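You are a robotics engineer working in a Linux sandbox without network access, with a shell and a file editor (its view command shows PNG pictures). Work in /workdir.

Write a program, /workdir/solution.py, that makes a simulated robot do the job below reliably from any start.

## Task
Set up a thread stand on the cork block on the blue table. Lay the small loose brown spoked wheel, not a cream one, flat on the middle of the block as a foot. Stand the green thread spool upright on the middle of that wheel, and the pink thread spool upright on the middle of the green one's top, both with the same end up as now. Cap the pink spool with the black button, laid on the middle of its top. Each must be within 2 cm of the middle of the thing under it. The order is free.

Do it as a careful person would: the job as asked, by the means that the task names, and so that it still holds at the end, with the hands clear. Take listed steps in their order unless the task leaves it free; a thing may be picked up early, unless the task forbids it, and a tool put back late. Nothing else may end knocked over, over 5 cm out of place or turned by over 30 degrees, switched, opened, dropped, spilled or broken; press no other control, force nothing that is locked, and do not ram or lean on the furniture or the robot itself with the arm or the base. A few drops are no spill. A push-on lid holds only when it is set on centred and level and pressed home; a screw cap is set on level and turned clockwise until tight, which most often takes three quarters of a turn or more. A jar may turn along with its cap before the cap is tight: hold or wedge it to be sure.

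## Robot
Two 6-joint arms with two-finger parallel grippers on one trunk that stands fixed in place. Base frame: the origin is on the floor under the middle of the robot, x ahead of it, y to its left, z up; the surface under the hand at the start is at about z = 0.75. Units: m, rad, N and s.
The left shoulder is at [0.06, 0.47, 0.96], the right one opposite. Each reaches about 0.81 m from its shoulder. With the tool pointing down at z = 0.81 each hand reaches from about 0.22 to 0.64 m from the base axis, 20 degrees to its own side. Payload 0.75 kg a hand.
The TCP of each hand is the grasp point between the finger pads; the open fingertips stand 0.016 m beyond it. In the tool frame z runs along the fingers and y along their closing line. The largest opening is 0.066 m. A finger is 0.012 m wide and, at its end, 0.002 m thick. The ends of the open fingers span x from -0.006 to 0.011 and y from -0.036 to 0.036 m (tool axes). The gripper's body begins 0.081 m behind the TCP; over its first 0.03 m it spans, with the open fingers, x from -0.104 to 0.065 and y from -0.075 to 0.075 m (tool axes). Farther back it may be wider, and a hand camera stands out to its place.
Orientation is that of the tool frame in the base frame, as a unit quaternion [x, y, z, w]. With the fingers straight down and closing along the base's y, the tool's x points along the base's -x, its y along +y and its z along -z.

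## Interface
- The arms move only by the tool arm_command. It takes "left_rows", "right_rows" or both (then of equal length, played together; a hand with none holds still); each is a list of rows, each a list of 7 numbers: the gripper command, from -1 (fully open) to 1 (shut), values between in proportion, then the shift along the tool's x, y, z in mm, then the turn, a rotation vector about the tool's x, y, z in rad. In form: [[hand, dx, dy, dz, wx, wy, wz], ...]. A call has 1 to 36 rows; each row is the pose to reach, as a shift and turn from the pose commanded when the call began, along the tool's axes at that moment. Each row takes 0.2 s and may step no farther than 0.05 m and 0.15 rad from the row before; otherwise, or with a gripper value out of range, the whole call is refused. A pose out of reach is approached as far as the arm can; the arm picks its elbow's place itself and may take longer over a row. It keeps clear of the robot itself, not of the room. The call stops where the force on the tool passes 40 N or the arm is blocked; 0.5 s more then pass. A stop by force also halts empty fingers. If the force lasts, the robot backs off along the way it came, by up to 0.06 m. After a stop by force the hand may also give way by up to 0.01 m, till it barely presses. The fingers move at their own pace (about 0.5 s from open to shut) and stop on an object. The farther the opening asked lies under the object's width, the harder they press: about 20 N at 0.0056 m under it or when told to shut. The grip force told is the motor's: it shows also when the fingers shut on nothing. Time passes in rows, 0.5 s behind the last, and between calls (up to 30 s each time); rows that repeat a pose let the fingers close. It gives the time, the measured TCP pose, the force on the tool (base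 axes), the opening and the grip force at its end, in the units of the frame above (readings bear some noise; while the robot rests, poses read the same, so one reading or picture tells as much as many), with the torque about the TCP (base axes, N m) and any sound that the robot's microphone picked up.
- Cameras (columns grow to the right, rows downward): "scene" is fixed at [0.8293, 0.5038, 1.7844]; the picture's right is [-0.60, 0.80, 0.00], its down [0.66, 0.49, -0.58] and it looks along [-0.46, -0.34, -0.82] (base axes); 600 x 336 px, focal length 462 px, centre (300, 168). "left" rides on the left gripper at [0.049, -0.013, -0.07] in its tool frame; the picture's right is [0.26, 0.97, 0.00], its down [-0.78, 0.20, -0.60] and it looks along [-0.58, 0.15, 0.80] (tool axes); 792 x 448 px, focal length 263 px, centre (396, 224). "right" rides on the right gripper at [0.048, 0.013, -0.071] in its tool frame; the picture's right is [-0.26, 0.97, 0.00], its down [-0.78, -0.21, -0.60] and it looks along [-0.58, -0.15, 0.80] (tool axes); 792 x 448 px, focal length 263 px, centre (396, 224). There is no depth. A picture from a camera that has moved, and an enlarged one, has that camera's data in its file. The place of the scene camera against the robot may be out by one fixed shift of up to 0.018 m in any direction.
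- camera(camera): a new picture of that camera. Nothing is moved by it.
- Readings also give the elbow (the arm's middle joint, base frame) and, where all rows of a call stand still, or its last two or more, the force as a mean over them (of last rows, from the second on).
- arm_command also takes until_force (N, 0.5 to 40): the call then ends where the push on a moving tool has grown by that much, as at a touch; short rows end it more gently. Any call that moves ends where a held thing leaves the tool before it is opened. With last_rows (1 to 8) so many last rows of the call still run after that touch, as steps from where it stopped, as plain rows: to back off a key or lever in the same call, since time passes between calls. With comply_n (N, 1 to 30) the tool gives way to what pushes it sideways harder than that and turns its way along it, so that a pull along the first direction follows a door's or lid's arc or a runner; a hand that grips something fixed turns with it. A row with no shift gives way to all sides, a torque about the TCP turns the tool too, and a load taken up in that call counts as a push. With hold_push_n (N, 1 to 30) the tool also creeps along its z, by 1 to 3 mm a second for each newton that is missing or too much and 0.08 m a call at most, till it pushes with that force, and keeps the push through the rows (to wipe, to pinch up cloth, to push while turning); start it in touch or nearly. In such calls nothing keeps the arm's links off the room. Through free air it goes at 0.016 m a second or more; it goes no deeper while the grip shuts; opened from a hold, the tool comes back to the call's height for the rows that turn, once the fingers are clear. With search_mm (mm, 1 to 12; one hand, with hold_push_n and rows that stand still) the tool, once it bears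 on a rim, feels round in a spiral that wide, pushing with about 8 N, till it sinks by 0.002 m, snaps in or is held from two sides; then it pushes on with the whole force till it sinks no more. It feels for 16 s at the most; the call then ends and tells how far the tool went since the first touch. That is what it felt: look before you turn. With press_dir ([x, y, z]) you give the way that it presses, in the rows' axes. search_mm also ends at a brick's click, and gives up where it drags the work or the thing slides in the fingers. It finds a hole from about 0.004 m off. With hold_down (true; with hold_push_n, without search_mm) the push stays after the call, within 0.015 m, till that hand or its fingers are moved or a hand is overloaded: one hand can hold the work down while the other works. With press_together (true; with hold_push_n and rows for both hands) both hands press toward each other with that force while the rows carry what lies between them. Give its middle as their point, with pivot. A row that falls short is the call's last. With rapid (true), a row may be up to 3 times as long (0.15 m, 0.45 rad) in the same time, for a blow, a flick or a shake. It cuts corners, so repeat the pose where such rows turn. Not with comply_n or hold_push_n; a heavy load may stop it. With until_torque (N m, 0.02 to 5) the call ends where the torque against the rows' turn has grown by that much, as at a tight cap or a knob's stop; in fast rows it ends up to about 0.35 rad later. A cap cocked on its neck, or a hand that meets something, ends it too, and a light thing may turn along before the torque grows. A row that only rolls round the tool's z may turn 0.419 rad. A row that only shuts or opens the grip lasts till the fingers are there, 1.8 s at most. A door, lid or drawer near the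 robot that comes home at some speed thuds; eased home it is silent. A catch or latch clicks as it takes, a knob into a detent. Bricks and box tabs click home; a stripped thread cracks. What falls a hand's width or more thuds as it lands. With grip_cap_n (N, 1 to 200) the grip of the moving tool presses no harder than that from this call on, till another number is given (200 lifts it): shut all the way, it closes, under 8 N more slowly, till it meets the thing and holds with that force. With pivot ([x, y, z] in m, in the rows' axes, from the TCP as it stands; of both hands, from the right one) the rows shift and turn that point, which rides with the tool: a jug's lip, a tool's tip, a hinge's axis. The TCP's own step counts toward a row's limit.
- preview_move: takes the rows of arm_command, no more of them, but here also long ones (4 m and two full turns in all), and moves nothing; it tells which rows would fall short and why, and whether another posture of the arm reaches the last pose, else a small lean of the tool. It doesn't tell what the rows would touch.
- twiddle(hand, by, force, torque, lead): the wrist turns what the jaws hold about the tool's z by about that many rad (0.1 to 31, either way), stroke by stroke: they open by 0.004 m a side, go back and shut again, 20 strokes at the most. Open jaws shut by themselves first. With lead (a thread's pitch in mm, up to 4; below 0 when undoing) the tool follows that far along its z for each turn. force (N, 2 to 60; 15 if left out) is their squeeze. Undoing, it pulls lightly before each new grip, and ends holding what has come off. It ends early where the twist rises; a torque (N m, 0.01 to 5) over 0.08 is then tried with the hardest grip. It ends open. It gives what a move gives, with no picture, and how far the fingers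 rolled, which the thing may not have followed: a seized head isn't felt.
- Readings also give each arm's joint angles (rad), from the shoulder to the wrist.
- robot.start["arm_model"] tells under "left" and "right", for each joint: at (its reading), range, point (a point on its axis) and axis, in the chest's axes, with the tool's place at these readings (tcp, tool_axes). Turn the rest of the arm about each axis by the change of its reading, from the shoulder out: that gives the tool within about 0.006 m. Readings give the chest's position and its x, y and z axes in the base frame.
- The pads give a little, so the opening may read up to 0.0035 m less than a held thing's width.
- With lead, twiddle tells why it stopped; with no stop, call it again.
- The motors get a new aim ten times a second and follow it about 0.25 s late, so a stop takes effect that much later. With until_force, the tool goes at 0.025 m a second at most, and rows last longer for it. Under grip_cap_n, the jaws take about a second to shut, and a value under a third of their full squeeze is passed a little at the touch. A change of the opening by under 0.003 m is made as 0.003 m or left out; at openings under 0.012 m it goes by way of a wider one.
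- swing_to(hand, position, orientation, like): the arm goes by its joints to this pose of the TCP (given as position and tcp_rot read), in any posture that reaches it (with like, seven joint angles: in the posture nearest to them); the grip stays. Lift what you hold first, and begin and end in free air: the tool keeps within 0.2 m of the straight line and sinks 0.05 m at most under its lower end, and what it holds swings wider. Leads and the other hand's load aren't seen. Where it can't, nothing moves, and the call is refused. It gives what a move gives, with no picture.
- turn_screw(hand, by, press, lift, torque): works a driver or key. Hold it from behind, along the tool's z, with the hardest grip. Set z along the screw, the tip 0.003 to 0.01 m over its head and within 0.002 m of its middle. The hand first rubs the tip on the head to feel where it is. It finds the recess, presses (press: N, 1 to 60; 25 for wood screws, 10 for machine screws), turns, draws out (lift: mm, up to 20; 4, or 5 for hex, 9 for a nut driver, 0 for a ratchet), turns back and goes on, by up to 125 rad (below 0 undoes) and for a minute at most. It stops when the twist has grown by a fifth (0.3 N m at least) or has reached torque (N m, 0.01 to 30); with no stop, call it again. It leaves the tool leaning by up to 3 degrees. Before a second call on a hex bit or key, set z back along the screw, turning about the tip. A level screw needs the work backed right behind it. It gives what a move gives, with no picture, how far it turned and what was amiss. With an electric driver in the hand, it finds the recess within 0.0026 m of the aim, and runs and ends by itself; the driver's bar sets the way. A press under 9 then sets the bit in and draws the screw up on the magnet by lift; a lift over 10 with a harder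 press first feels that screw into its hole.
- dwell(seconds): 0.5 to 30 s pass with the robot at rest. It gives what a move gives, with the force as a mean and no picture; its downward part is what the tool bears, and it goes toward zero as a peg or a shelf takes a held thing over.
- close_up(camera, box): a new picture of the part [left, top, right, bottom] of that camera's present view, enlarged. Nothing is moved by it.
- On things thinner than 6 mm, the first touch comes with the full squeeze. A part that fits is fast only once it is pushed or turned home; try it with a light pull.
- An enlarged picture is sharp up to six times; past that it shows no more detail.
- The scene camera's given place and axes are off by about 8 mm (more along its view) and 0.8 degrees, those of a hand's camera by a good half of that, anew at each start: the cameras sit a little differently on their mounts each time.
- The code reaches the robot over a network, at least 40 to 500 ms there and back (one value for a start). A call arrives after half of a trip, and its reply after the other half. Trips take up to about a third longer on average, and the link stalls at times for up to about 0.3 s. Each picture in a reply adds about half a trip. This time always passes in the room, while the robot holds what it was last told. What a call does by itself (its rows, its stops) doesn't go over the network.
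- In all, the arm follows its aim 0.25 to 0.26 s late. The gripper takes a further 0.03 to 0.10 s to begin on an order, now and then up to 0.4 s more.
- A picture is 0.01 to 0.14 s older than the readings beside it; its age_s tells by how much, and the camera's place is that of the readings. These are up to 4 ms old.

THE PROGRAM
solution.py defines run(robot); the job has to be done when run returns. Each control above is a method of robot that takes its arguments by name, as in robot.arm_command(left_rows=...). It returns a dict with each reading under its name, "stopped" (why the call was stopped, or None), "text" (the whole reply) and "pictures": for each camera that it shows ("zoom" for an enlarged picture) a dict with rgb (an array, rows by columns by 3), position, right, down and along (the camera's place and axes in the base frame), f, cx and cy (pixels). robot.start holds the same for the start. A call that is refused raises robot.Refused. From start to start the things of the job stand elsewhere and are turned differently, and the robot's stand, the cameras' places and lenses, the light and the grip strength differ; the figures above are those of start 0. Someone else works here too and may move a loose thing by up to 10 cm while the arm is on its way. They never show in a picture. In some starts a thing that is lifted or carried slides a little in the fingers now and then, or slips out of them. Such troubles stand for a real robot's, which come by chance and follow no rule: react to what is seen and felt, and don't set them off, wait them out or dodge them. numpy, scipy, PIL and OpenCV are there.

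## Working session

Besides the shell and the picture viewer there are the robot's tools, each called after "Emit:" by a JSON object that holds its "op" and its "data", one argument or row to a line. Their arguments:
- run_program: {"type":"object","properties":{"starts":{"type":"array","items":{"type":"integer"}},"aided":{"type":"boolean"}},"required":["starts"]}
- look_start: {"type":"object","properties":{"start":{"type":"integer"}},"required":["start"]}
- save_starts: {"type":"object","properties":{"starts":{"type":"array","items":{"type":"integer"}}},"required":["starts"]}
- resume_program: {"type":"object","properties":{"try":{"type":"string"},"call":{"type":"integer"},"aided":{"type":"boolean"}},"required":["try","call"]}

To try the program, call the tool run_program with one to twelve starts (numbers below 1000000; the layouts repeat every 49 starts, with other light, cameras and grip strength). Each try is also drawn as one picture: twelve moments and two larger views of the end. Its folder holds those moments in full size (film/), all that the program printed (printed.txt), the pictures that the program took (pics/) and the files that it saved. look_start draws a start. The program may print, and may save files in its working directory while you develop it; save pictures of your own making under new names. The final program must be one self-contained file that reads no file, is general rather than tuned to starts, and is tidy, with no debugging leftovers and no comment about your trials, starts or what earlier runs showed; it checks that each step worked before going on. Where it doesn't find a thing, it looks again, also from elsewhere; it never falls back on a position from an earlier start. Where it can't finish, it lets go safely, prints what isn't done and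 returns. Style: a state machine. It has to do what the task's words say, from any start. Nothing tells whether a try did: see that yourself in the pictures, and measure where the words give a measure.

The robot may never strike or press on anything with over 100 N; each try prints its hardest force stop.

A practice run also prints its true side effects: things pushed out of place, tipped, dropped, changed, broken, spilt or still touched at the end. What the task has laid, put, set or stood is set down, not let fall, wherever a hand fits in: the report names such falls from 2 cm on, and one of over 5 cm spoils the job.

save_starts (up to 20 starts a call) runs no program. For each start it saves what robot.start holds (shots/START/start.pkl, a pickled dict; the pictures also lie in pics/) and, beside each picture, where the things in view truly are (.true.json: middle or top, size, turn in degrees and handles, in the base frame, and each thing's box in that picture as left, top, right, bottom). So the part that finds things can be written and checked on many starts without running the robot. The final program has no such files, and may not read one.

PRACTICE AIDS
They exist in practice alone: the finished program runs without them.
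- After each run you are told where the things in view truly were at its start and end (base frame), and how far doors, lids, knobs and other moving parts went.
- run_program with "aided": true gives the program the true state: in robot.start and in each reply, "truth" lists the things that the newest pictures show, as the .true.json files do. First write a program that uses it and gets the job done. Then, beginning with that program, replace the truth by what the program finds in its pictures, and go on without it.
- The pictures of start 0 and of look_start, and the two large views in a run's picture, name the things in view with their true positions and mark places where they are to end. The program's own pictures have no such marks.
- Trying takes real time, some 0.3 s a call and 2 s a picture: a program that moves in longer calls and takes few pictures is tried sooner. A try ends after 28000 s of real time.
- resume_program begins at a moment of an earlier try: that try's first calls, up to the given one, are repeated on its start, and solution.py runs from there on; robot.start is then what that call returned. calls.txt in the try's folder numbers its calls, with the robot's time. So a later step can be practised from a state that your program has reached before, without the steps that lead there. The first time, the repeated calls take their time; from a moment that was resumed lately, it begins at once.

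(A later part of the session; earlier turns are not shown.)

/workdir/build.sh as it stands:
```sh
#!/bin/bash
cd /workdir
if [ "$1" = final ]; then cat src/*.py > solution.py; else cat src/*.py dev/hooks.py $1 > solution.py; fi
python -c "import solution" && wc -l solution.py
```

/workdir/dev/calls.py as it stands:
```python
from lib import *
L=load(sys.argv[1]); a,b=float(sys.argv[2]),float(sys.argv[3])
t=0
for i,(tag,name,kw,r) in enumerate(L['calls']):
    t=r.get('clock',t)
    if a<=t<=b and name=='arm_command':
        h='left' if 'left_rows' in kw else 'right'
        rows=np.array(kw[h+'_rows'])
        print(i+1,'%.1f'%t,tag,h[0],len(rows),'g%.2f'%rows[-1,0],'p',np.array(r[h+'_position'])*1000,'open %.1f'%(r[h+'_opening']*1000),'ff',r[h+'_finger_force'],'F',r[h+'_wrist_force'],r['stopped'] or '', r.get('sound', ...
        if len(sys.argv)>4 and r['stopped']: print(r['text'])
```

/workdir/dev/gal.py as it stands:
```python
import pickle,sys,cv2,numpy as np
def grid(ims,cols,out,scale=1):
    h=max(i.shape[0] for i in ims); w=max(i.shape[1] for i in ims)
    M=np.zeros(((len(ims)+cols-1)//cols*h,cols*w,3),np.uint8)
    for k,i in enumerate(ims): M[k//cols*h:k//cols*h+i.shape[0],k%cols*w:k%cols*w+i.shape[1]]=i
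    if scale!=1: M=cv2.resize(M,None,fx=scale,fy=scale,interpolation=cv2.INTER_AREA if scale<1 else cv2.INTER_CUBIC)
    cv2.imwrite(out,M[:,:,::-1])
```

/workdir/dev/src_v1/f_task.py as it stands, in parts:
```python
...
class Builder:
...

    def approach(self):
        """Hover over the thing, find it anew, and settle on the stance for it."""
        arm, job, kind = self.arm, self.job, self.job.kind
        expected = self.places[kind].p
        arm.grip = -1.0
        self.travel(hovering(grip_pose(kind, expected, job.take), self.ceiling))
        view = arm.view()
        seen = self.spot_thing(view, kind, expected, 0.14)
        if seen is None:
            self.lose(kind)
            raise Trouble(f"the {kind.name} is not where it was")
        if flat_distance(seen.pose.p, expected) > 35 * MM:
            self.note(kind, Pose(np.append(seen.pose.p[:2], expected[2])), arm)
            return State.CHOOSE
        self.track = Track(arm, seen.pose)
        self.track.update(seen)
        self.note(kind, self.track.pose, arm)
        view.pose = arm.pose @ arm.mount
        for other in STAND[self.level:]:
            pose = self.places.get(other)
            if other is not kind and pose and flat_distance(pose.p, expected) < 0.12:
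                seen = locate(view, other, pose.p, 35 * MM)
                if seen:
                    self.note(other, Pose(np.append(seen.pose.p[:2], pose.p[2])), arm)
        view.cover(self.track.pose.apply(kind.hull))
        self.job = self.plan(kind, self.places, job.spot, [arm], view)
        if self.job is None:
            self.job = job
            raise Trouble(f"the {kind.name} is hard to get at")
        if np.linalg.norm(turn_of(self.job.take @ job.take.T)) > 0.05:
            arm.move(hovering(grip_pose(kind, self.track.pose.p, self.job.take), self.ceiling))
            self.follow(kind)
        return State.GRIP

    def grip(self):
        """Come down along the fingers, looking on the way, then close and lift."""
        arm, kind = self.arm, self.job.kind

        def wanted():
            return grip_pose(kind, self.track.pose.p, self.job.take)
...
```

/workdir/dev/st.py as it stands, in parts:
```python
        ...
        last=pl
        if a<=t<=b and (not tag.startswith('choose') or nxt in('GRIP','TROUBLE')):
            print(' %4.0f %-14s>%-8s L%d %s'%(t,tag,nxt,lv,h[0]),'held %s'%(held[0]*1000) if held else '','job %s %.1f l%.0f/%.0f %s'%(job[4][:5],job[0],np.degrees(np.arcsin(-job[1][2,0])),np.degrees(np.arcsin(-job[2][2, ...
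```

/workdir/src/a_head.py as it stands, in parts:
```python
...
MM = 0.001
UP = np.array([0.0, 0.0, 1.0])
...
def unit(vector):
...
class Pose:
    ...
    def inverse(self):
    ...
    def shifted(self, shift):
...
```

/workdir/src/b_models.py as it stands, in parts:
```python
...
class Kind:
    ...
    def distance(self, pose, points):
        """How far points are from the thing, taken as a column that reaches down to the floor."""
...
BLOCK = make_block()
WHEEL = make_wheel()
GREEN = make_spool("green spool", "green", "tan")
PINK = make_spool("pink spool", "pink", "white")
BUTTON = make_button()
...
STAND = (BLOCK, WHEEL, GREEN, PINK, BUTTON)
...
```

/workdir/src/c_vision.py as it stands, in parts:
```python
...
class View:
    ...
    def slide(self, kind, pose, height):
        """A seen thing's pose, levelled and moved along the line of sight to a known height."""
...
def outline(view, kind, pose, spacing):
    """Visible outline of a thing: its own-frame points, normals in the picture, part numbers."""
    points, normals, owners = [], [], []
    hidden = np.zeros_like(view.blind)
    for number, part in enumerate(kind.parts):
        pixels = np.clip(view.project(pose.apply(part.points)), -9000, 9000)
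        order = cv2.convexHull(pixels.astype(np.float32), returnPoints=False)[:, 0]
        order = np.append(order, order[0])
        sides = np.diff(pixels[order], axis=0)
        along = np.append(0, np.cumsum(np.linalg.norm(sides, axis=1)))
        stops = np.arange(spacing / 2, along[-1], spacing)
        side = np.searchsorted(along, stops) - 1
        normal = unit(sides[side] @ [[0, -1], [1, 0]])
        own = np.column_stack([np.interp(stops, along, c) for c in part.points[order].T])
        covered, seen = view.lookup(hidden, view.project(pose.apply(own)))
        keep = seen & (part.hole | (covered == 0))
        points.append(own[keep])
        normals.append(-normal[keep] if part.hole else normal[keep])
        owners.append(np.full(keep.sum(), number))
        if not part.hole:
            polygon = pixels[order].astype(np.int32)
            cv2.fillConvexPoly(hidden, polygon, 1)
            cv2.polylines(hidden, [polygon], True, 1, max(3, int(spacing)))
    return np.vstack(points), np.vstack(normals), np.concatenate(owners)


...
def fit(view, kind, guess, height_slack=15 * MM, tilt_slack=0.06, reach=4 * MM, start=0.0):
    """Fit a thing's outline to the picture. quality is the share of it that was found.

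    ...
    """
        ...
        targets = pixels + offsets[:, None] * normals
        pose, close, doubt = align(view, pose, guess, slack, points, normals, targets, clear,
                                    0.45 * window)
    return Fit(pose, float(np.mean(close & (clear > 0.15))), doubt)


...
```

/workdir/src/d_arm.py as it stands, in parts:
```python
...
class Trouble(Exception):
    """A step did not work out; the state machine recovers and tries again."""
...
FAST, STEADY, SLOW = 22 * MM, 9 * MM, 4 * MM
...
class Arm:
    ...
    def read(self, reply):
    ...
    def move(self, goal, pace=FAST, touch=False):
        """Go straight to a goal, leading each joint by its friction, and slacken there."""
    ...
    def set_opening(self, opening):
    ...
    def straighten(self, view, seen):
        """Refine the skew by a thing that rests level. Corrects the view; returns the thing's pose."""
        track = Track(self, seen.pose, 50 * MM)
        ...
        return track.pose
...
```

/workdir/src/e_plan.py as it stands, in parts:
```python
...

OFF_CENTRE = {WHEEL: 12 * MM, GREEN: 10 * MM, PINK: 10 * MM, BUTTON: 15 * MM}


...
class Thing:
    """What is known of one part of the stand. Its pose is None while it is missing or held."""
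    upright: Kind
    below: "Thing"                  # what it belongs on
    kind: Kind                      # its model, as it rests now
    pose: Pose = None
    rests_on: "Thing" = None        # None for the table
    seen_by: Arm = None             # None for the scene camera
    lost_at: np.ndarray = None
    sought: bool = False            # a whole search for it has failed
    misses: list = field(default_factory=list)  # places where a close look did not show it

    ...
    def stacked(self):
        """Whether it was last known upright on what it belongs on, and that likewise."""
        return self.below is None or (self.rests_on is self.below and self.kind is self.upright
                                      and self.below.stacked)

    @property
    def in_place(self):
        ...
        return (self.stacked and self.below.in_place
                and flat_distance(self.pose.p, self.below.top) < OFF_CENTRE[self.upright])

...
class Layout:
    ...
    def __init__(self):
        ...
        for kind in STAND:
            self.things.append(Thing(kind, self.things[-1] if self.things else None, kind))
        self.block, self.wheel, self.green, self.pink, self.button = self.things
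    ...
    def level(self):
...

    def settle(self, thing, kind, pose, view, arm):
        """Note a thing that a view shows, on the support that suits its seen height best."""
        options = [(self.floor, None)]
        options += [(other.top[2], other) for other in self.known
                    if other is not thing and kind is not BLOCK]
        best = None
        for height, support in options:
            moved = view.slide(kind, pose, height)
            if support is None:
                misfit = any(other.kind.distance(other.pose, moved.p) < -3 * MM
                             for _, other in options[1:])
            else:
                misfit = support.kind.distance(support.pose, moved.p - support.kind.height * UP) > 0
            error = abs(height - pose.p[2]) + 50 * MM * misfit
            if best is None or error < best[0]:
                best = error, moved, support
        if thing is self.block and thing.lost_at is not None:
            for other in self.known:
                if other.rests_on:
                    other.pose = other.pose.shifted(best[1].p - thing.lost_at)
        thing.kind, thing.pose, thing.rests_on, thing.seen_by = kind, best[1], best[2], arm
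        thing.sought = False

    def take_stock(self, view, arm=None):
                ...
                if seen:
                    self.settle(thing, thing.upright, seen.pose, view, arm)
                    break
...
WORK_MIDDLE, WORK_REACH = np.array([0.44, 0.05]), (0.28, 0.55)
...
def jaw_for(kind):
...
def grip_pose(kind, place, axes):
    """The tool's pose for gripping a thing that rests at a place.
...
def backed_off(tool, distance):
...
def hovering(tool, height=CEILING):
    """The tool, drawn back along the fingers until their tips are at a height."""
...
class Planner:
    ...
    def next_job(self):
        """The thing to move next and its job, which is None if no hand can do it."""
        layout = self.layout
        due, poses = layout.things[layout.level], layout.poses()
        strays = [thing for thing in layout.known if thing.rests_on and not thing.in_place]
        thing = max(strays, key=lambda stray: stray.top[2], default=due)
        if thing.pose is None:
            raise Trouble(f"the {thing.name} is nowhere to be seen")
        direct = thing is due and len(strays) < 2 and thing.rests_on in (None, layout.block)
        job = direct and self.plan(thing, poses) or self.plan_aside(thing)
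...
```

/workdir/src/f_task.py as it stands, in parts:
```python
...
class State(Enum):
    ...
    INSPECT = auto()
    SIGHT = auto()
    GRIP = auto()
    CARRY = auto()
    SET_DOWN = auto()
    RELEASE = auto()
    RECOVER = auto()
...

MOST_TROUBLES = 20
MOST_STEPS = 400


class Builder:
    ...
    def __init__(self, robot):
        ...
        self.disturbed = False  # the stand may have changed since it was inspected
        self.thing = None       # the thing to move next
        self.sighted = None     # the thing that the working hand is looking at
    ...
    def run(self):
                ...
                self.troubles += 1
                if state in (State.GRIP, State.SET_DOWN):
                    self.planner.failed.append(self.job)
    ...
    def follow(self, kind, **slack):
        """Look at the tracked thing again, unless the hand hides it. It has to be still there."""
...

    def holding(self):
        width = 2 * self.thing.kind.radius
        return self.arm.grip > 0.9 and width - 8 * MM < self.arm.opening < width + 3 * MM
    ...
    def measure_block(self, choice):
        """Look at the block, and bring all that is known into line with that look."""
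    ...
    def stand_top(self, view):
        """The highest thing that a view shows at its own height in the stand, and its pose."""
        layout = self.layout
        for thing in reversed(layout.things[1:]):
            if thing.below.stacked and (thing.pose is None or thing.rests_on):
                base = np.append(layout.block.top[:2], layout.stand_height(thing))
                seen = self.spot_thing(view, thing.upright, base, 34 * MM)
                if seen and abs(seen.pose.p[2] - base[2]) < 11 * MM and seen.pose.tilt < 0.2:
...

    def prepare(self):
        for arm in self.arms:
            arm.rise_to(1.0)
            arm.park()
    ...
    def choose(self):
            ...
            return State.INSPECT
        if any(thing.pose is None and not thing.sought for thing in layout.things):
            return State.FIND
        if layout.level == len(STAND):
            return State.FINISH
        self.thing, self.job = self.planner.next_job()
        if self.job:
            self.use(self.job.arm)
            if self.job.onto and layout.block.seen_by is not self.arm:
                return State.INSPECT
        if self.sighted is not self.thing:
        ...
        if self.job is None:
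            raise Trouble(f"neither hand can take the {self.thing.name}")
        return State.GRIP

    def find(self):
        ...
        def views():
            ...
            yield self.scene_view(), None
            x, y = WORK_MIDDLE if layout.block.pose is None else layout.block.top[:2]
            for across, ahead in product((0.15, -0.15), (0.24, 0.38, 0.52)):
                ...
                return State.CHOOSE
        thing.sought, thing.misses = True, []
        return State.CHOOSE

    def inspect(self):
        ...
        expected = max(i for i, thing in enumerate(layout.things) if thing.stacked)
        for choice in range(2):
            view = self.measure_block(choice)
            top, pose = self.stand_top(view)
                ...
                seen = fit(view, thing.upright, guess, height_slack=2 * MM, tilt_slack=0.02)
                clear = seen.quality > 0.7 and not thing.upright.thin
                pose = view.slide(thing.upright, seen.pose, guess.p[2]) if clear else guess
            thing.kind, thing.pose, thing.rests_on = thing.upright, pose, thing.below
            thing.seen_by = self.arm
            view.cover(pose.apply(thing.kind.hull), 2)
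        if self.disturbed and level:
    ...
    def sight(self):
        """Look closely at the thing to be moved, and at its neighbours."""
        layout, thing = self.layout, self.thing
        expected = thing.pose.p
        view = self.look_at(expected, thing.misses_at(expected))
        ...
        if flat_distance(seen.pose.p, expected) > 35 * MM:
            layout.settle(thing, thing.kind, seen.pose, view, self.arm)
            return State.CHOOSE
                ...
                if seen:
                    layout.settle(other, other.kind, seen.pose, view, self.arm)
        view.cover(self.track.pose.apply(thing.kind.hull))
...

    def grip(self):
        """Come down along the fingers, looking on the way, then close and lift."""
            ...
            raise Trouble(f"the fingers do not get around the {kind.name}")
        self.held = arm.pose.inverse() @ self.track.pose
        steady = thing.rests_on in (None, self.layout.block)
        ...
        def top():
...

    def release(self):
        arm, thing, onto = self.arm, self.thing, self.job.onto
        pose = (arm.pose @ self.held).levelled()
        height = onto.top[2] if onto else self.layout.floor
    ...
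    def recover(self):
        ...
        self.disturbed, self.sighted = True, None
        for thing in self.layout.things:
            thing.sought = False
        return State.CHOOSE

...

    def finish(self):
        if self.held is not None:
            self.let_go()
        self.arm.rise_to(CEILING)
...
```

```bash
cd /workdir/dev && cat lib.py | head -60; python st.py 012_start25,012_start28,012_start29 | cut -c1-190
```

```text
import glob,pickle,json,sys,time
for _f in sorted(glob.glob('/workdir/src/*.py')): exec(compile(open(_f).read(),_f,'exec'))
sys.path.insert(0,'/workdir/dev')
from gal import grid
np.set_printoptions(precision=2,suppress=True,linewidth=190)
KINDS={k.name:k for k in STAND}
def draw(view,kind,pose,im=None,col=(255,255,0),sp=5):
    im=view.rgb.copy() if im is None else im
    pts,n,o=outline(view,kind,pose,sp)
    for u in view.project(pose.apply(pts)): cv2.circle(im,(int(u[0]*16-8),int(u[1]*16-8)),14,col,-1,cv2.LINE_AA,4)
    return im
def crop(im,uv,r=150):
    im=cv2.copyMakeBorder(im,r,r,r,r,0); u,v=np.clip(uv,0,[im.shape[1]-2*r,im.shape[0]-2*r]).astype(int); return im[v:v+2*r,u:u+2*r].copy()
def truth(r):
    T=r['truth'] if 'truth' in r else r['things']; g=lambda n:[t for t in T if t['name']==n]
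    L=g('sanding block')[:1]+g('spare wheel')[:1]+g('thread spool')[:2]+g('button')[:1]
    return {k:Pose(np.r_[t['centre'][:2],t['foot_top_z'][0]],turn(np.radians(t['yaw'])*UP)) for k,t in zip(STAND,L)}
def unpack(d):
    v=View(dict(rgb=cv2.imdecode(d['png'],1),f=d['f'],cx=d['c'][0],cy=d['c'][1]),Pose(d['p'],d['R']))
    v.blind=cv2.imdecode(d['blind'],0); return v
def load(run): return pickle.load(open(glob.glob(f'/workdir/runs/{run}/log.pkl')[-1],'rb'))
def label(im,t):
    cv2.putText(im,t,(3,14),0,0.45,(0,0,0),3,cv2.LINE_AA); cv2.putText(im,t,(3,14),0,0.45,(255,255,255),1,cv2.LINE_AA); return im
def tile(v,k,pose,text,size=300,guess=None):
    im=v.rgb.copy(); im[v.blind>0]=im[v.blind>0]*0.7+[50,0,0]
    if guess is not None: draw(v,k,guess,im,(255,0,255),9)
    draw(v,k,pose,im)
    c=pose.p+pose.R[:,2]*k.height/2; r=int(np.clip(v.scale(c)*max(k.radius*1.5,k.height*0.8),40,300))
    return label(cv2.resize(crop(im,v.project(c),r),(size,size),interpolation=cv2.INTER_AREA if 2*r>size else cv2.INTER_CUBIC),text)
012_start25
   12 prepare       >CHOOSE   L1 l   cork [508, 5, 750] brown[303, -52, 750] green[502, 137, 750] pink [311, -185, 750] black[479, -174, 750]
   26 inspect brown >CHOOSE   L1 l   cork [496, 0, 751] brown[291, -57, 751] green[490, 131, 751] pink [300, -190, 751] black[468, -179, 751]
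   32 sight brown   >CHOOSE   L1 l   brown[296, -55, 751]
   32 choose brown  >GRIP     L1 l  job brown 5.8 l27/27  
   54 grip brown    >CARRY    L1 l held [ 8.7  0.1 16.8]   -brown
   61 carry brown   >SET_DOWN L1 l held [ 8.6  0.1 16.9]  
   71 set_down brown>RELEASE  L1 l held [ 8.6  0.1 17.1]  
   75 release brown >CHOOSE   L2 l   brown[501, 1, 781]@cork 
   80 inspect brown >CHOOSE   L2 l   
   85 sight green   >CHOOSE   L2 l   
   85 choose green  >GRIP     L2 l  job green 2.1 l33/33  
  105 grip green    >CARRY    L2 l held [18.7  0.4 35. ]   -green
  111 carry green   >SET_DOWN L2 l held [18.8  0.4 34.9]  
  121 set_down green>RELEASE  L2 l held [18.7  0.4 34.9]  
  126 release green >CHOOSE   L3 l   green[503, -1, 784]@brown
  131 inspect green >CHOOSE   L3 l   
  150 inspect pink  >CHOOSE   L3 r   cork [496, 5, 755] brown[497, 5, 785]@cork 
  156 sight pink    >CHOOSE   L3 r   pink [305, -190, 755]
  156 choose pink   >GRIP     L3 r  job pink  2.6 l33/33  
  180 grip pink     >CARRY    L3 r held [18.3 -0.2 35.5]   -pink 
  189 carry pink    >SET_DOWN L3 r held [18.3 -0.2 35.4]  
  200 set_down pink >RELEASE  L3 r held [18.2 -0.2 35.6]  
  205 release pink  >CHOOSE   L4 r   pink [506, -6, 831]@green
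  210 inspect pink  >CHOOSE   L4 r   cork [499, 0, 754] brown[500, 0, 784]@cork  green[503, -6, 787]@brown pink [500, -3, 830]@green
  215 sight black   >CHOOSE   L4 r   black[475, -175, 754]
  215 choose black  >GRIP     L4 r  job black 7.6 l33/33  
  239 grip black    >CARRY    L4 r held [ 9.3 -0.1 16.4]   -black
  247 carry black   >SET_DOWN L4 r held [ 9.3 -0.  16.2]  
  257 set_down black>RELEASE  L4 r held [ 9.1 -0.1 16.6]  
  262 release black >CHOOSE   L5 r   black[503, -7, 873]@pink 
  264 inspect black >CHOOSE   L5 r   black[499, -4, 873]@pink 
  273 finish black  >ENDED    L5 r   
012_start28
   18 prepare       >CHOOSE   L1 l   cork [380, -185, 750] green[349, 3, 750] pink [274, -222, 750] black[398, -257, 750]
   52 find          >CHOOSE   L1 r   brown[245, -183, 750]
   58 inspect brown >CHOOSE   L1 r   cork [407, -176, 747] green[376, 12, 747] pink [301, -213, 747] black[425, -248, 747]
   63 sight brown   >CHOOSE   L1 r   brown[251, -172, 747]
   63 choose brown  >GRIP     L1 r  job brown 2.1 l8/8  
   91 grip brown    >CARRY    L1 r held [ 4.2 -0.1 17. ]   -brown
  101 carry brown   >SET_DOWN L1 r held [ 4.2 -0.1 16.9]  
  114 set_down brown>RELEASE  L1 r held [ 4.2 -0.1 17. ]  
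  119 release brown >CHOOSE   L2 r   brown[410, -180, 777]@cork 
  125 inspect brown >CHOOSE   L2 r   cork [411, -181, 749]
  130 sight green   >CHOOSE   L2 r   
  130 choose green  >GRIP     L2 r  job green 0.1 l15/15  
  152 grip green    >CARRY    L2 r held [ 8.5  0.2 37.5]   -green
  160 carry green   >SET_DOWN L2 r held [ 8.5  0.3 37.5]  
  173 set_down green>RELEASE  L2 r held [ 8.6  0.2 37.4]  
  179 release green >CHOOSE   L3 r   green[412, -179, 782]@brown
  184 inspect green >CHOOSE   L3 r   
  189 sight pink    >CHOOSE   L3 r   pink [303, -219, 749] black[431, -254, 749]
  189 choose pink   >GRIP     L3 r  job pink  0.0 l8/8  
  201 grip pink     >TROUBLE  L3 r   
  209 recover pink  >CHOOSE   L3 r   
  211 inspect pink  >CHOOSE   L3 r   
  217 sight pink    >CHOOSE   L3 r   pink [334, -127, 749]
  222 sight pink    >CHOOSE   L3 r   
  222 choose pink   >GRIP     L3 r  job pink  0.3 l15/15  
  248 grip pink     >CARRY    L3 r held [11.2  0.1 38.9]   -pink 
  256 carry pink    >SET_DOWN L3 r held [11.2  0.1 38.8]  
  271 set_down pink >RELEASE  L3 r held [11.2  0.1 38.8]  
  276 release pink  >CHOOSE   L4 r   pink [412, -180, 825]@green
  281 inspect pink  >CHOOSE   L4 r   
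  285 sight black   >CHOOSE   L4 r   
  285 choose black  >GRIP     L4 r  job black 5.4 l-20/-20  
  324 grip black    >TROUBLE  L4 r   
  331 recover black >CHOOSE   L4 r   
  338 inspect black >CHOOSE   L4 r   
  342 sight black   >CHOOSE   L4 r   
  342 choose black  >GRIP     L4 r  job black 5.9 l21/21  
  370 grip black    >CARRY    L4 r held [ 6.4  0.  17.2]   -black
  380 carry black   >SET_DOWN L4 r held [ 6.6  0.1 17. ]  
  393 set_down black>RELEASE  L4 r held [ 6.5  0.1 17.1]  
  398 release black >CHOOSE   L5 r   black[411, -180, 868]@pink 
  400 inspect black >CHOOSE   L5 r   
  407 finish black  >ENDED    L5 r   
012_start29
   15 prepare       >CHOOSE   L1 l   cork [493, 156, 750] brown[259, 65, 750] green[436, 261, 750] pink [358, 12, 750] black[405, 0, 750]
   26 inspect brown >CHOOSE   L1 l   cork [504, 162, 749] brown[271, 70, 749] green[448, 267, 749] pink [370, 17, 749] black[417, 5, 749]
   32 sight brown   >CHOOSE   L1 l   brown[278, 71, 749] pink [379, 22, 749]
   32 choose brown  >GRIP     L1 l  job brown 0.5 l8/8  
   54 grip brown    >CARRY    L1 l held [ 5.  -0.  16.9]   -brown
   61 carry brown   >TROUBLE  L1 l held [ 5.  -0.  16.9]  
   67 recover brown >CHOOSE   L1 l   
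   70 inspect brown >CHOOSE   L1 l   brown[442, 113, 750]
   74 sight brown   >CHOOSE   L1 l   pink [377, 15, 750] black[424, 5, 750]
   74 choose brown  >GRIP     L1 l  job brown 0.7 l8/8  
   98 grip brown    >CARRY    L1 l held [ 5.5  0.1 17. ]   -brown
  104 carry brown   >SET_DOWN L1 l held [ 5.6  0.1 16.9]  
  119 set_down brown>RELEASE  L1 l held [ 5.7  0.  16.7]  
  123 release brown >CHOOSE   L2 l   brown[506, 161, 780]@cork 
  129 inspect brown >CHOOSE   L2 l   
  134 sight green   >CHOOSE   L2 l   green[452, 266, 750]
  134 choose green  >GRIP     L2 l  job green 0.0 l8/8  
  153 grip green    >CARRY    L2 l held [ 8.4 -0.  40.9]   -green
  159 carry green   >SET_DOWN L2 l held [ 8.4 -0.  40.8]  
  172 set_down green>RELEASE  L2 l held [ 8.4 -0.  40.8]  
  177 release green >CHOOSE   L3 l   green[506, 160, 783]@brown
  182 inspect green >CHOOSE   L3 l   
  188 sight pink    >CHOOSE   L3 l   
  188 choose pink   >GRIP     L3 l  job pink  0.0 l8/8  
  209 grip pink     >CARRY    L3 l held [ 5.2  0.1 38.9]   -pink 
  216 carry pink    >SET_DOWN L3 l held [ 5.1  0.1 39. ]  
  227 set_down pink >RELEASE  L3 l held [ 5.1  0.1 39. ]  
  232 release pink  >CHOOSE   L4 l   pink [505, 161, 826]@green
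  236 inspect pink  >CHOOSE   L4 l   
  241 sight black   >CHOOSE   L4 l   
  241 choose black  >GRIP     L4 l  job black 1.6 l15/15  
  262 grip black    >CARRY    L4 l held [ 7.5 -0.1 16.3]   -black
  270 carry black   >SET_DOWN L4 l held [ 7.6 -0.1 16.1]  
  281 set_down black>RELEASE  L4 l held [ 7.6 -0.1 16.1]  
  286 release black >CHOOSE   L5 l   black[504, 162, 869]@pink 
  288 inspect black >CHOOSE   L5 l   
  295 finish black  >ENDED    L5 l   
```

```bash
cd /workdir/dev && python show2.py 012_start25 'inspect (pink|black)' 5 300 30
```

```text
012_start25 44 inspect pink cork block n 1 q0 0.85 q 0.85 d [-3.45  3.94  2.92]
012_start25 45 inspect pink green spool n 1 q0 0.65 q 0.65 d [-0.12  0.29 -0.59]
012_start25 46 inspect pink green spool n 1 q0 0.86 q 0.86 d [-0.06  1.16 -1.13]
012_start25 47 inspect pink brown wheel n 1 q0 0.00 q 0.00 d [ 1.49 -0.69  0.01]
012_start25 75 inspect pink cork block n 1 q0 0.85 q 0.85 d [ 6.77  4.38 -0.84]
012_start25 76 inspect pink pink spool n 1 q0 0.96 q 0.96 d [ 1.45  0.42 -0.67]
012_start25 77 inspect pink pink spool n 1 q0 0.95 q 0.95 d [ 0.12 -0.13 -0.39]
012_start25 78 inspect pink green spool n 1 q0 0.65 q 0.65 d [-0.82  4.48 -0.08]
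012_start25 79 inspect pink brown wheel n 1 q0 0.00 q 0.00 d [ 1.57 -2.64 -0.01]
012_start25 103 inspect black cork block n 1 q0 0.84 q 0.84 d [10.58  2.12  0.37]
012_start25 104 inspect black black button n 1 q0 1.00 q 1.00 d [ 4.35  3.73 -3.  ]
012_start25 105 inspect black black button n 1 q0 0.96 q 0.96 d [-2.14 -1.73  2.39]
012_start25 106 inspect black pink spool n 1 q0 0.95 q 0.95 d [ 0.54  0.98 -0.43]
012_start25 107 inspect black green spool n 1 q0 0.61 q 0.61 d [-0.97  4.42 -0.1 ]
012_start25 108 inspect black brown wheel n 1 q0 0.00 q 0.00 d [ 4.08 -0.77 -0.  ]
15
```

View /workdir/view/m0.png

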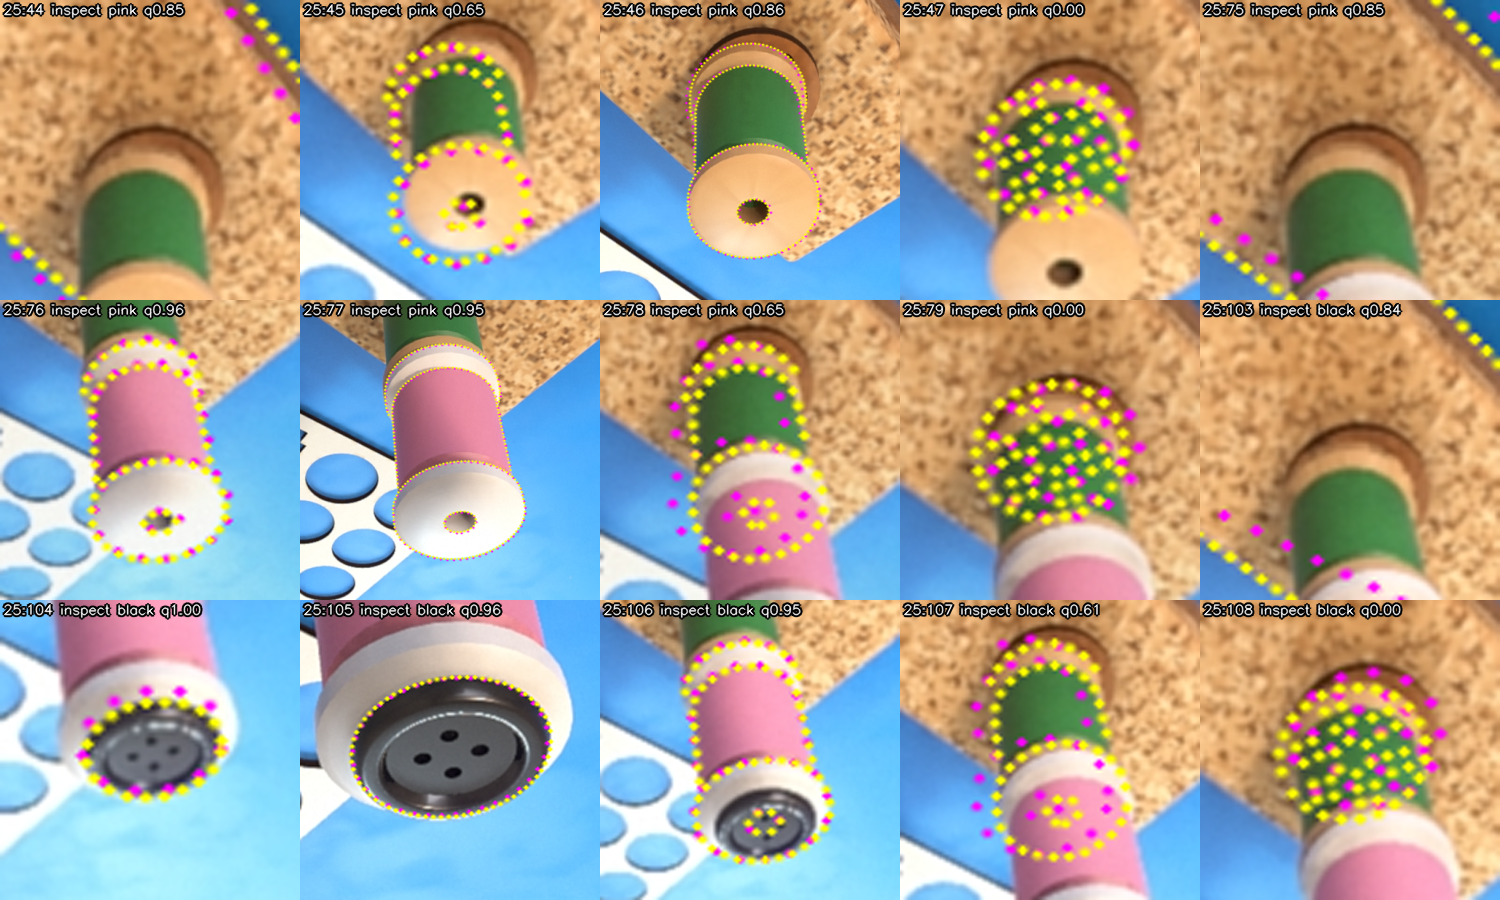

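```bash
cd /workdir/dev && python calls.py 012_start28 285 330 | cut -c1-150; python show2.py 012_start28 'grip black' 6 250 24
```

```text
160 285.1 sight black r 10 g-1.00 p [ 377.  -285.4  926.6] open 66.1 ff 0.0 F [0.1, 0.9, -2.5]  
163 293.3 grip black r 30 g-1.00 p [ 446.7 -314.4  926.1] open 66.1 ff 0.1 F [8.2, 1.5, 0.6]  
164 295.1 grip black r 4 g-0.07 p [ 446.7 -314.3  926.3] open 35.0 ff 0.1 F [-0.5, -0.3, -3.2]  
165 298.5 grip black r 13 g-0.07 p [ 436.5 -277.5  820.8] open 35.0 ff 0.1 F [1.8, 0.5, -1.1]  
167 302.6 grip black r 13 g-0.07 p [ 431.8 -260.4  780.8] open 35.0 ff 0.0 F [-0.5, -0.1, -1.5]  
169 305.9 grip black r 10 g-0.07 p [ 431.4 -258.1  768.2] open 35.0 ff 0.1 F [-6.0, -1.9, -2.2]  
171 308.7 grip black r 8 g-0.07 p [ 432.8 -257.1  766.5] open 35.0 ff 0.1 F [-11.1, -3.5, 2.0]  
173 311.6 grip black r 8 g-0.07 p [ 433.3 -256.6  765.7] open 35.0 ff 0.1 F [5.2, 0.1, 5.0]  
175 314.7 grip black r 9 g-0.07 p [ 433.3 -256.6  765.7] open 35.0 ff 0.2 F [6.8, -1.0, 7.6]  
177 317.9 grip black r 10 g-0.07 p [ 432.9 -256.8  765.8] open 34.7 ff 0.0 F [9.1, 0.2, 5.3]  
179 321.2 grip black r 10 g-0.07 p [ 431.5 -257.   765.7] open 34.3 ff 0.1 F [0.3, -2.9, 2.0]  
181 324.5 grip black r 10 g-0.07 p [ 431.5 -257.   765.8] open 34.7 ff 0.2 F [3.7, -2.5, 6.9]  
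183 326.5 recover black r 4 g-0.36 p [ 430.4 -256.6  765.8] open 44.4 ff 0.0 F [-3.8, -3.6, 4.9]  
012_start28 116 grip black black button n 1 q0 0.87 q 0.87 d [-0.82  3.39  1.43]
012_start28 117 grip black black button n 1 q0 0.93 q 0.93 d [-0.32 -0.54 -0.8 ]
012_start28 118 grip black black button n 1 q0 0.84 q 0.84 d [ 0.08 -0.32 -0.92]
012_start28 119 grip black black button n 1 q0 0.88 q 0.88 d [ 0.04 -0.2  -0.18]
012_start28 120 grip black black button n 1 q0 0.86 q 0.86 d [-0.01  0.11 -0.16]
012_start28 121 grip black black button n 1 q0 0.90 q 0.90 d [-0.02  0.08 -0.3 ]
012_start28 122 grip black black button n 1 q0 0.87 q 0.87 d [-0.13  0.01 -0.17]
012_start28 123 grip black black button n 1 q0 0.88 q 0.88 d [ 0.01 -0.85 -2.7 ]
012_start28 124 grip black black button n 1 q0 0.89 q 0.89 d [ 0.1  -0.38 -1.68]
012_start28 132 grip black black button n 1 q0 0.96 q 0.96 d [-1.23  1.67  1.49]
012_start28 133 grip black black button n 1 q0 0.96 q 0.96 d [-0.07  0.59 -0.97]
012_start28 134 grip black black button n 1 q0 0.93 q 0.93 d [ 0.08  0.56 -0.61]
012_start28 135 grip black black button n 1 q0 0.82 q 0.82 d [-0.14  3.42 -2.24]
012_start28 136 grip black black button n 1 q0 1.00 q 1.00 d [ 1.7  -0.54  0.52]
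012_start28 138 grip black black button n 2 q0 0.74 q 0.75 d [ 0.04 -0.02 -0.08]
15
```

```bash
cd /workdir && cp -r src src_v12 && python - <<'EOF'
import re
def sub(s,a,b,n=1):
    assert s.count(a)>=1, a
    if n==1: assert s.count(a)==1,(a,s.count(a))
    return s.replace(a,b)
p='src/e_plan.py'; s=open(p).read()
s=sub(s,'''OFF_CENTRE = {WHEEL: 12 * MM, GREEN: 10 * MM, PINK: 10 * MM, BUTTON: 15 * MM}
''','''OFF_CENTRE = 13 * MM  # a thing farther than this from the middle of its support is set anew
''')
s=sub(s,'''    upright: Kind
    below: "Thing"                  # what it belongs on
    kind: Kind                      # its model, as it rests now
''','''    kind: Kind
    below: "Thing"                  # what it belongs on
''')
s=sub(s,'''    sought: bool = False            # a whole search for it has failed
''','''    searches: int = 0               # whole searches that have failed since it was last seen
''')
s=sub(s,'''        """Whether it was last known upright on what it belongs on, and that likewise."""
        return self.below is None or (self.rests_on is self.below and self.kind is self.upright
                                      and self.below.stacked)
''','''        """Whether it was last known on what it belongs on, and that likewise."""
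        return self.below is None or (self.rests_on is self.below and self.below.stacked)
''')
s=sub(s,'OFF_CENTRE[self.upright])','OFF_CENTRE)')
s=sub(s,'Thing(kind, self.things[-1] if self.things else None, kind)','Thing(kind, self.things[-1] if self.things else None)')
s=sub(s,'''    def settle(self, thing, kind, pose, view, arm):
        """Note a thing that a view shows, on the support that suits its seen height best."""
        options = [(self.floor, None)]
        options += [(other.top[2], other) for other in self.known
                    if other is not thing and kind is not BLOCK]
        best = None
        for height, support in options:
            moved = view.slide(kind, pose, height)
            if support is None:
                misfit = any(other.kind.distance(other.pose, moved.p) < -3 * MM
                             for _, other in options[1:])
            else:
                misfit = support.kind.distance(support.pose, moved.p - support.kind.height * UP) > 0
            error = abs(height - pose.p[2]) + 50 * MM * misfit
            if best is None or error < best[0]:
                best = error, moved, support
        if thing is self.block and thing.lost_at is not None:
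            for other in self.known:
                if other.rests_on:
                    other.pose = other.pose.shifted(best[1].p - thing.lost_at)
        thing.kind, thing.pose, thing.rests_on, thing.seen_by = kind, best[1], best[2], arm
        thing.sought = False
''','''    def settle(self, thing, pose, view, arm):
        """Note a thing that a view shows, on the support that suits its seen height best."""
        others = [other for other in self.known if other is not thing and thing is not self.block]
        options = []
        for support in (None, *others):
            height = support.top[2] if support else self.floor
            moved = view.slide(thing.kind, pose, height)
            if support:
                misfit = support.kind.distance(support.pose, moved.p - support.kind.height * UP) > 0
            else:
                misfit = any(other.kind.distance(other.pose, moved.p) < -3 * MM for other in others)
            options.append((abs(height - pose.p[2]) + 50 * MM * misfit, moved, support))
        _, pose, support = min(options, key=lambda option: option[0])
        if thing is self.block and thing.lost_at is not None:
            for other in self.known:
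                if other.rests_on:
                    other.pose = other.pose.shifted(pose.p - thing.lost_at)
        thing.pose, thing.rests_on, thing.seen_by, thing.searches = pose, support, arm, 0
''')
s=sub(s,'self.settle(thing, thing.upright, seen.pose, view, arm)','self.settle(thing, seen.pose, view, arm)')
s=s.replace('.upright','.kind')
s=sub(s,'''        if thing.pose is None:
            raise Trouble(f"the {thing.name} is nowhere to be seen")
''','')
s=sub(s,'''        """The thing to move next and its job, which is None if no hand can do it."""
''','''        """The thing to move next and its job, which is None if no hand can do it.

        Whatever lies astray on the stand comes off first. A thing that no hand can bring to
        the stand in one go is moved aside, and so is a button that the stand would shut in.
        """
''')
open(p,'w').write(s)

p='src/f_task.py'; s=open(p).read()
s=sub(s,'''    SIGHT = auto()
    GRIP = auto()
''','''    SIGHT = auto()
    APPROACH = auto()
    ENCLOSE = auto()
    GRIP = auto()
''')
s=sub(s,'''MOST_TROUBLES = 20
''','''MOST_TROUBLES = 20
MOST_SEARCHES = 3
''')
s=sub(s,'# the thing to move next','# the thing to find or to move next')
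s=sub(s,'if state in (State.GRIP, State.SET_DOWN):','if state in (State.APPROACH, State.ENCLOSE, State.GRIP, State.SET_DOWN):')
s=sub(s,'''        if any(thing.pose is None and not thing.sought for thing in layout.things):
            return State.FIND
        if layout.level == len(STAND):
            return State.FINISH
''','''        if layout.level == len(STAND):
            return State.FINISH
        for thing in layout.things:
            if thing.pose is None and (thing is layout.things[layout.level] or not thing.searches):
                self.thing = thing
                return State.FIND if thing.searches < MOST_SEARCHES else State.FINISH
''')
s=sub(s,'''            raise Trouble(f"neither hand can take the {self.thing.name}")
        return State.GRIP
''','''            raise Trouble(f"neither hand can take the {self.thing.name}")
        return State.APPROACH
''')
s=sub(s,'''        layout = self.layout
        thing = next(thing for thing in layout.things if thing.pose is None and not thing.sought)
''','''        layout, thing = self.layout, self.thing
''')
s=sub(s,'x, y = WORK_MIDDLE if layout.block.pose is None else layout.block.top[:2]','y = (WORK_MIDDLE if layout.block.pose is None else layout.block.top)[1]')
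s=sub(s,'''        thing.sought, thing.misses = True, []
        return State.CHOOSE
''','''        thing.searches, thing.misses = thing.searches + 1, []
        raise Trouble(f"the {thing.name} is nowhere to be seen")
''')
s=sub(s,'''        for choice in range(2):
            view = self.measure_block(choice)''','''        for choice in (0, 1 + self.troubles):
            view = self.measure_block(choice)''')
s=sub(s,'clear = seen.quality > 0.7 and','clear = seen.quality > 0.55 and')
s=sub(s,'''            thing.kind, thing.pose, thing.rests_on = thing.upright, pose, thing.below
            thing.seen_by = self.arm
''','''            thing.pose, thing.rests_on, thing.seen_by = pose, thing.below, self.arm
''')
s=s.replace('.upright','.kind')
s=s.replace('layout.settle(thing, thing.kind, ','layout.settle(thing, ').replace('layout.settle(other, other.kind, ','layout.settle(other, ')
a=s.index('    def grip(self):'); b=s.index('        self.held = arm.pose.inverse() @ self.track.pose')
s=s[:a]+'''    def approach(self):
        """Open the fingers over the thing and come down along them, looking on the way."""
        arm, kind = self.arm, self.thing.kind
        self.sighted, self.planner.closely = None, {}
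        arm.move(hovering(self.grip_goal()))
        arm.set_opening(jaw_for(kind))
        for back, pace in ((60 * MM, FAST), ((14 if kind.thin else 28) * MM, STEADY)):
            arm.move(backed_off(self.grip_goal(), back), pace)
            self.follow(kind, height_slack=8 * MM)
        return State.ENCLOSE

    def enclose(self):
        """Bring the fingers around the thing. Beside a thin one they go down to the surface."""
        arm, kind, axes = self.arm, self.thing.kind, self.job.take
        press, aligned = -2.5 * MM * UP * kind.thin, False
        for _ in range(6):
            if kind.thin and not aligned:
                arm.move(backed_off(self.grip_goal(), 4 * MM), SLOW)
                self.follow(kind, height_slack=8 * MM)
            goal = self.grip_goal().shifted(press)
            arm.move(goal, SLOW, touch=kind.thin)
            self.follow(kind, height_slack=8 * MM)
            error = arm.pose.p - self.grip_goal().p
            ahead, across = abs(error @ unit(axes[:, 0] * [1, 1, 0])), abs(error @ axes[:, 1])
            aligned = ahead < 2 * MM and across < 4 * MM
            touching = arm.pose.p[2] > goal.p[2] + 1.5 * MM
            high = error[2] - (3 if not kind.thin else 1.2 if touching else 0.5) * MM
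            if aligned and high < 0:
                break
            if kind.thin:
                press = np.clip(press - error * [0.7, 0.7, high > 0], -7 * MM, 7 * MM)
        if ahead > 4 * MM or across > 6 * MM or high > 1.5 * MM:
            raise Trouble(f"the fingers do not get around the {kind.name}")
        return State.GRIP

    def grip(self):
        """Close the fingers, lift the thing a little and make sure that it comes along."""
        arm, job, thing = self.arm, self.job, self.thing
'''+s[b:]
s=sub(s,'''    def holding(self):
''','''    def grip_goal(self):
        return grip_pose(self.thing.kind, self.track.pose.p, self.job.take)

    def holding(self):
''')
s=sub(s,'''        for thing in self.layout.things:
            thing.sought = False
''','')
s=sub(s,'''    def prepare(self):
''','''    def prepare(self):
        """Take both arms out of the scene camera's way and map the table."""
''')
s=sub(s,'''    def release(self):
''','''    def release(self):
        """Open the fingers and draw them back along their own line."""
''')
s=sub(s,'''    def finish(self):
''','''    def finish(self):
        """Leave the hands empty and clear of the table."""
''')
open(p,'w').write(s)
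EOF
sed -i "s/if not tag.startswith('choose') or nxt in('GRIP','TROUBLE')/if not tag.startswith('choose') or nxt in('APPROACH','TROUBLE')/; s/nxt in('GRIP','TROUBLE')/nxt in('APPROACH','TROUBLE')/; s/if job and nxt=='GRIP'/if job and nxt=='APPROACH'/" dev/st.py
grep -n "upright\|sought" src/*.py; awk 'length>100{print FILENAME": "FNR": "length}' src/*.py; python -m pyflakes --version 2>&1 | head -1; ./build.sh; cat dev/t4.py | head -30
```

```text
src/f_task.py:160:        """The tool's pose that holds the thing upright, a gap above a point."""
src/d_arm.py: 267: 103
python3.13: No module named pyflakes
1732 solution.py
from lib import *
for s in range(int(sys.argv[1]),int(sys.argv[2])):
    st=pickle.load(open(f'/workdir/shots/{s}/start.pkl','rb'))
    T=truth(json.load(open(glob.glob(f'/workdir/shots/{s}/pics/*scene.true.json')[0])))
    class R: start=st
    arms=[Arm(R,'left'),Arm(R,'right')]; lay=Layout(); pl=Planner(arms,lay)
    pl.table=View(st['pictures']['scene'],camera_pose(st['pictures']['scene']))
    for t in lay.things: t.pose=T[t.kind]
    out=''; t0=time.time()
    for _ in range(8):
        if lay.level==5: break
        thing,job=pl.next_job()
        if job is None: out+=' NONE '+thing.name; break
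        pl.arm=job.arm
        lk=len(lookouts(job.arm,thing.pose.p,obstacles_for(job.arm,lay.poses()))),len(lookouts(job.arm,lay.block.top,obstacles_for(job.arm,lay.poses())))
        S=lambda p,R: job.arm.chain.stretch(grip_pose(thing.kind,p,R).shifted(0.03*UP))*1000
        out+=' | %s %s c%.1f l%.0f s%.0f/%.0f%s%s'%(thing.name[:3],job.arm.hand[0],job.cost,np.degrees(np.arcsin(-job.take[2,0])),S(thing.pose.p,job.take),S(job.onto.top if job.spot is None else job.spot,job.leave),' ASIDE' if job.spot is not None else '',' NOLOOK' if min(lk)==0 else '')
        thing.pose=Pose(job.onto.top if job.spot is None else job.spot); thing.rests_on=job.onto
    print(s,'%.1fs'%(time.time()-t0),out)
```

```bash
cd /workdir && python - <<'EOF'
p='src/d_arm.py'; s=open(p).read()
s=s.replace('''"""Refine the skew by a thing that rests level. Corrects the view; returns the thing's pose."""''','''"""Refine the skew by a thing that rests level, correct the view, and return its pose."""''')
open(p,'w').write(s)
p='src/c_vision.py'; s=open(p).read()
s=s.replace('''targets, clear,
                                    0.45 * window)''','''targets, clear,
                                   0.45 * window)''').replace('''points, normals,
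                                    pixels + offsets''','''points, normals,
                                   pixels + offsets''')
open(p,'w').write(s)
EOF
./build.sh && cd dev && python t4.py 33 40 | cut -c1-170
```

```text
1732 solution.py
33 1.7s  | bro r c8.8 l33 s379/549 | gre l c1.0 l8 s474/510 | pin r c4.3 l38 s440/539 | bla r c9.5 l33 s373/561
34 1.8s  | bro r c4.1 l8 s280/431 | gre r c0.1 l15 s532/408 | pin r c0.0 l8 s325/445 | bla r c0.0 l-0 s412/480
35 1.4s  | bro l c0.0 l-0 s503/484 | gre l c0.0 l8 s420/458 | pin l c2.0 l33 s532/377 | bla l c4.7 l21 s558/429
36 1.6s  | bro l c0.6 l-10 s381/495 | gre l c0.0 l8 s479/435 | pin l c0.4 l15 s454/420 | bla l c7.0 l27 s561/385
37 1.6s  | bro r c5.5 l21 s478/548 | gre l c4.4 l38 s411/538 | pin r c2.3 l27 s378/536 | bla r c5.1 l27 s371/542
38 1.8s  | bro l c2.6 l15 s462/532 | gre l c0.2 l15 s383/533 | pin l c2.2 l33 s538/477 | bla r c9.1 l33 s354/550
39 2.0s  | bro l c0.4 l8 s449/520 | gre l c0.0 l8 s347/522 | pin l c1.0 l15 s517/505 | bla l c12.8 l38 s568/430
```

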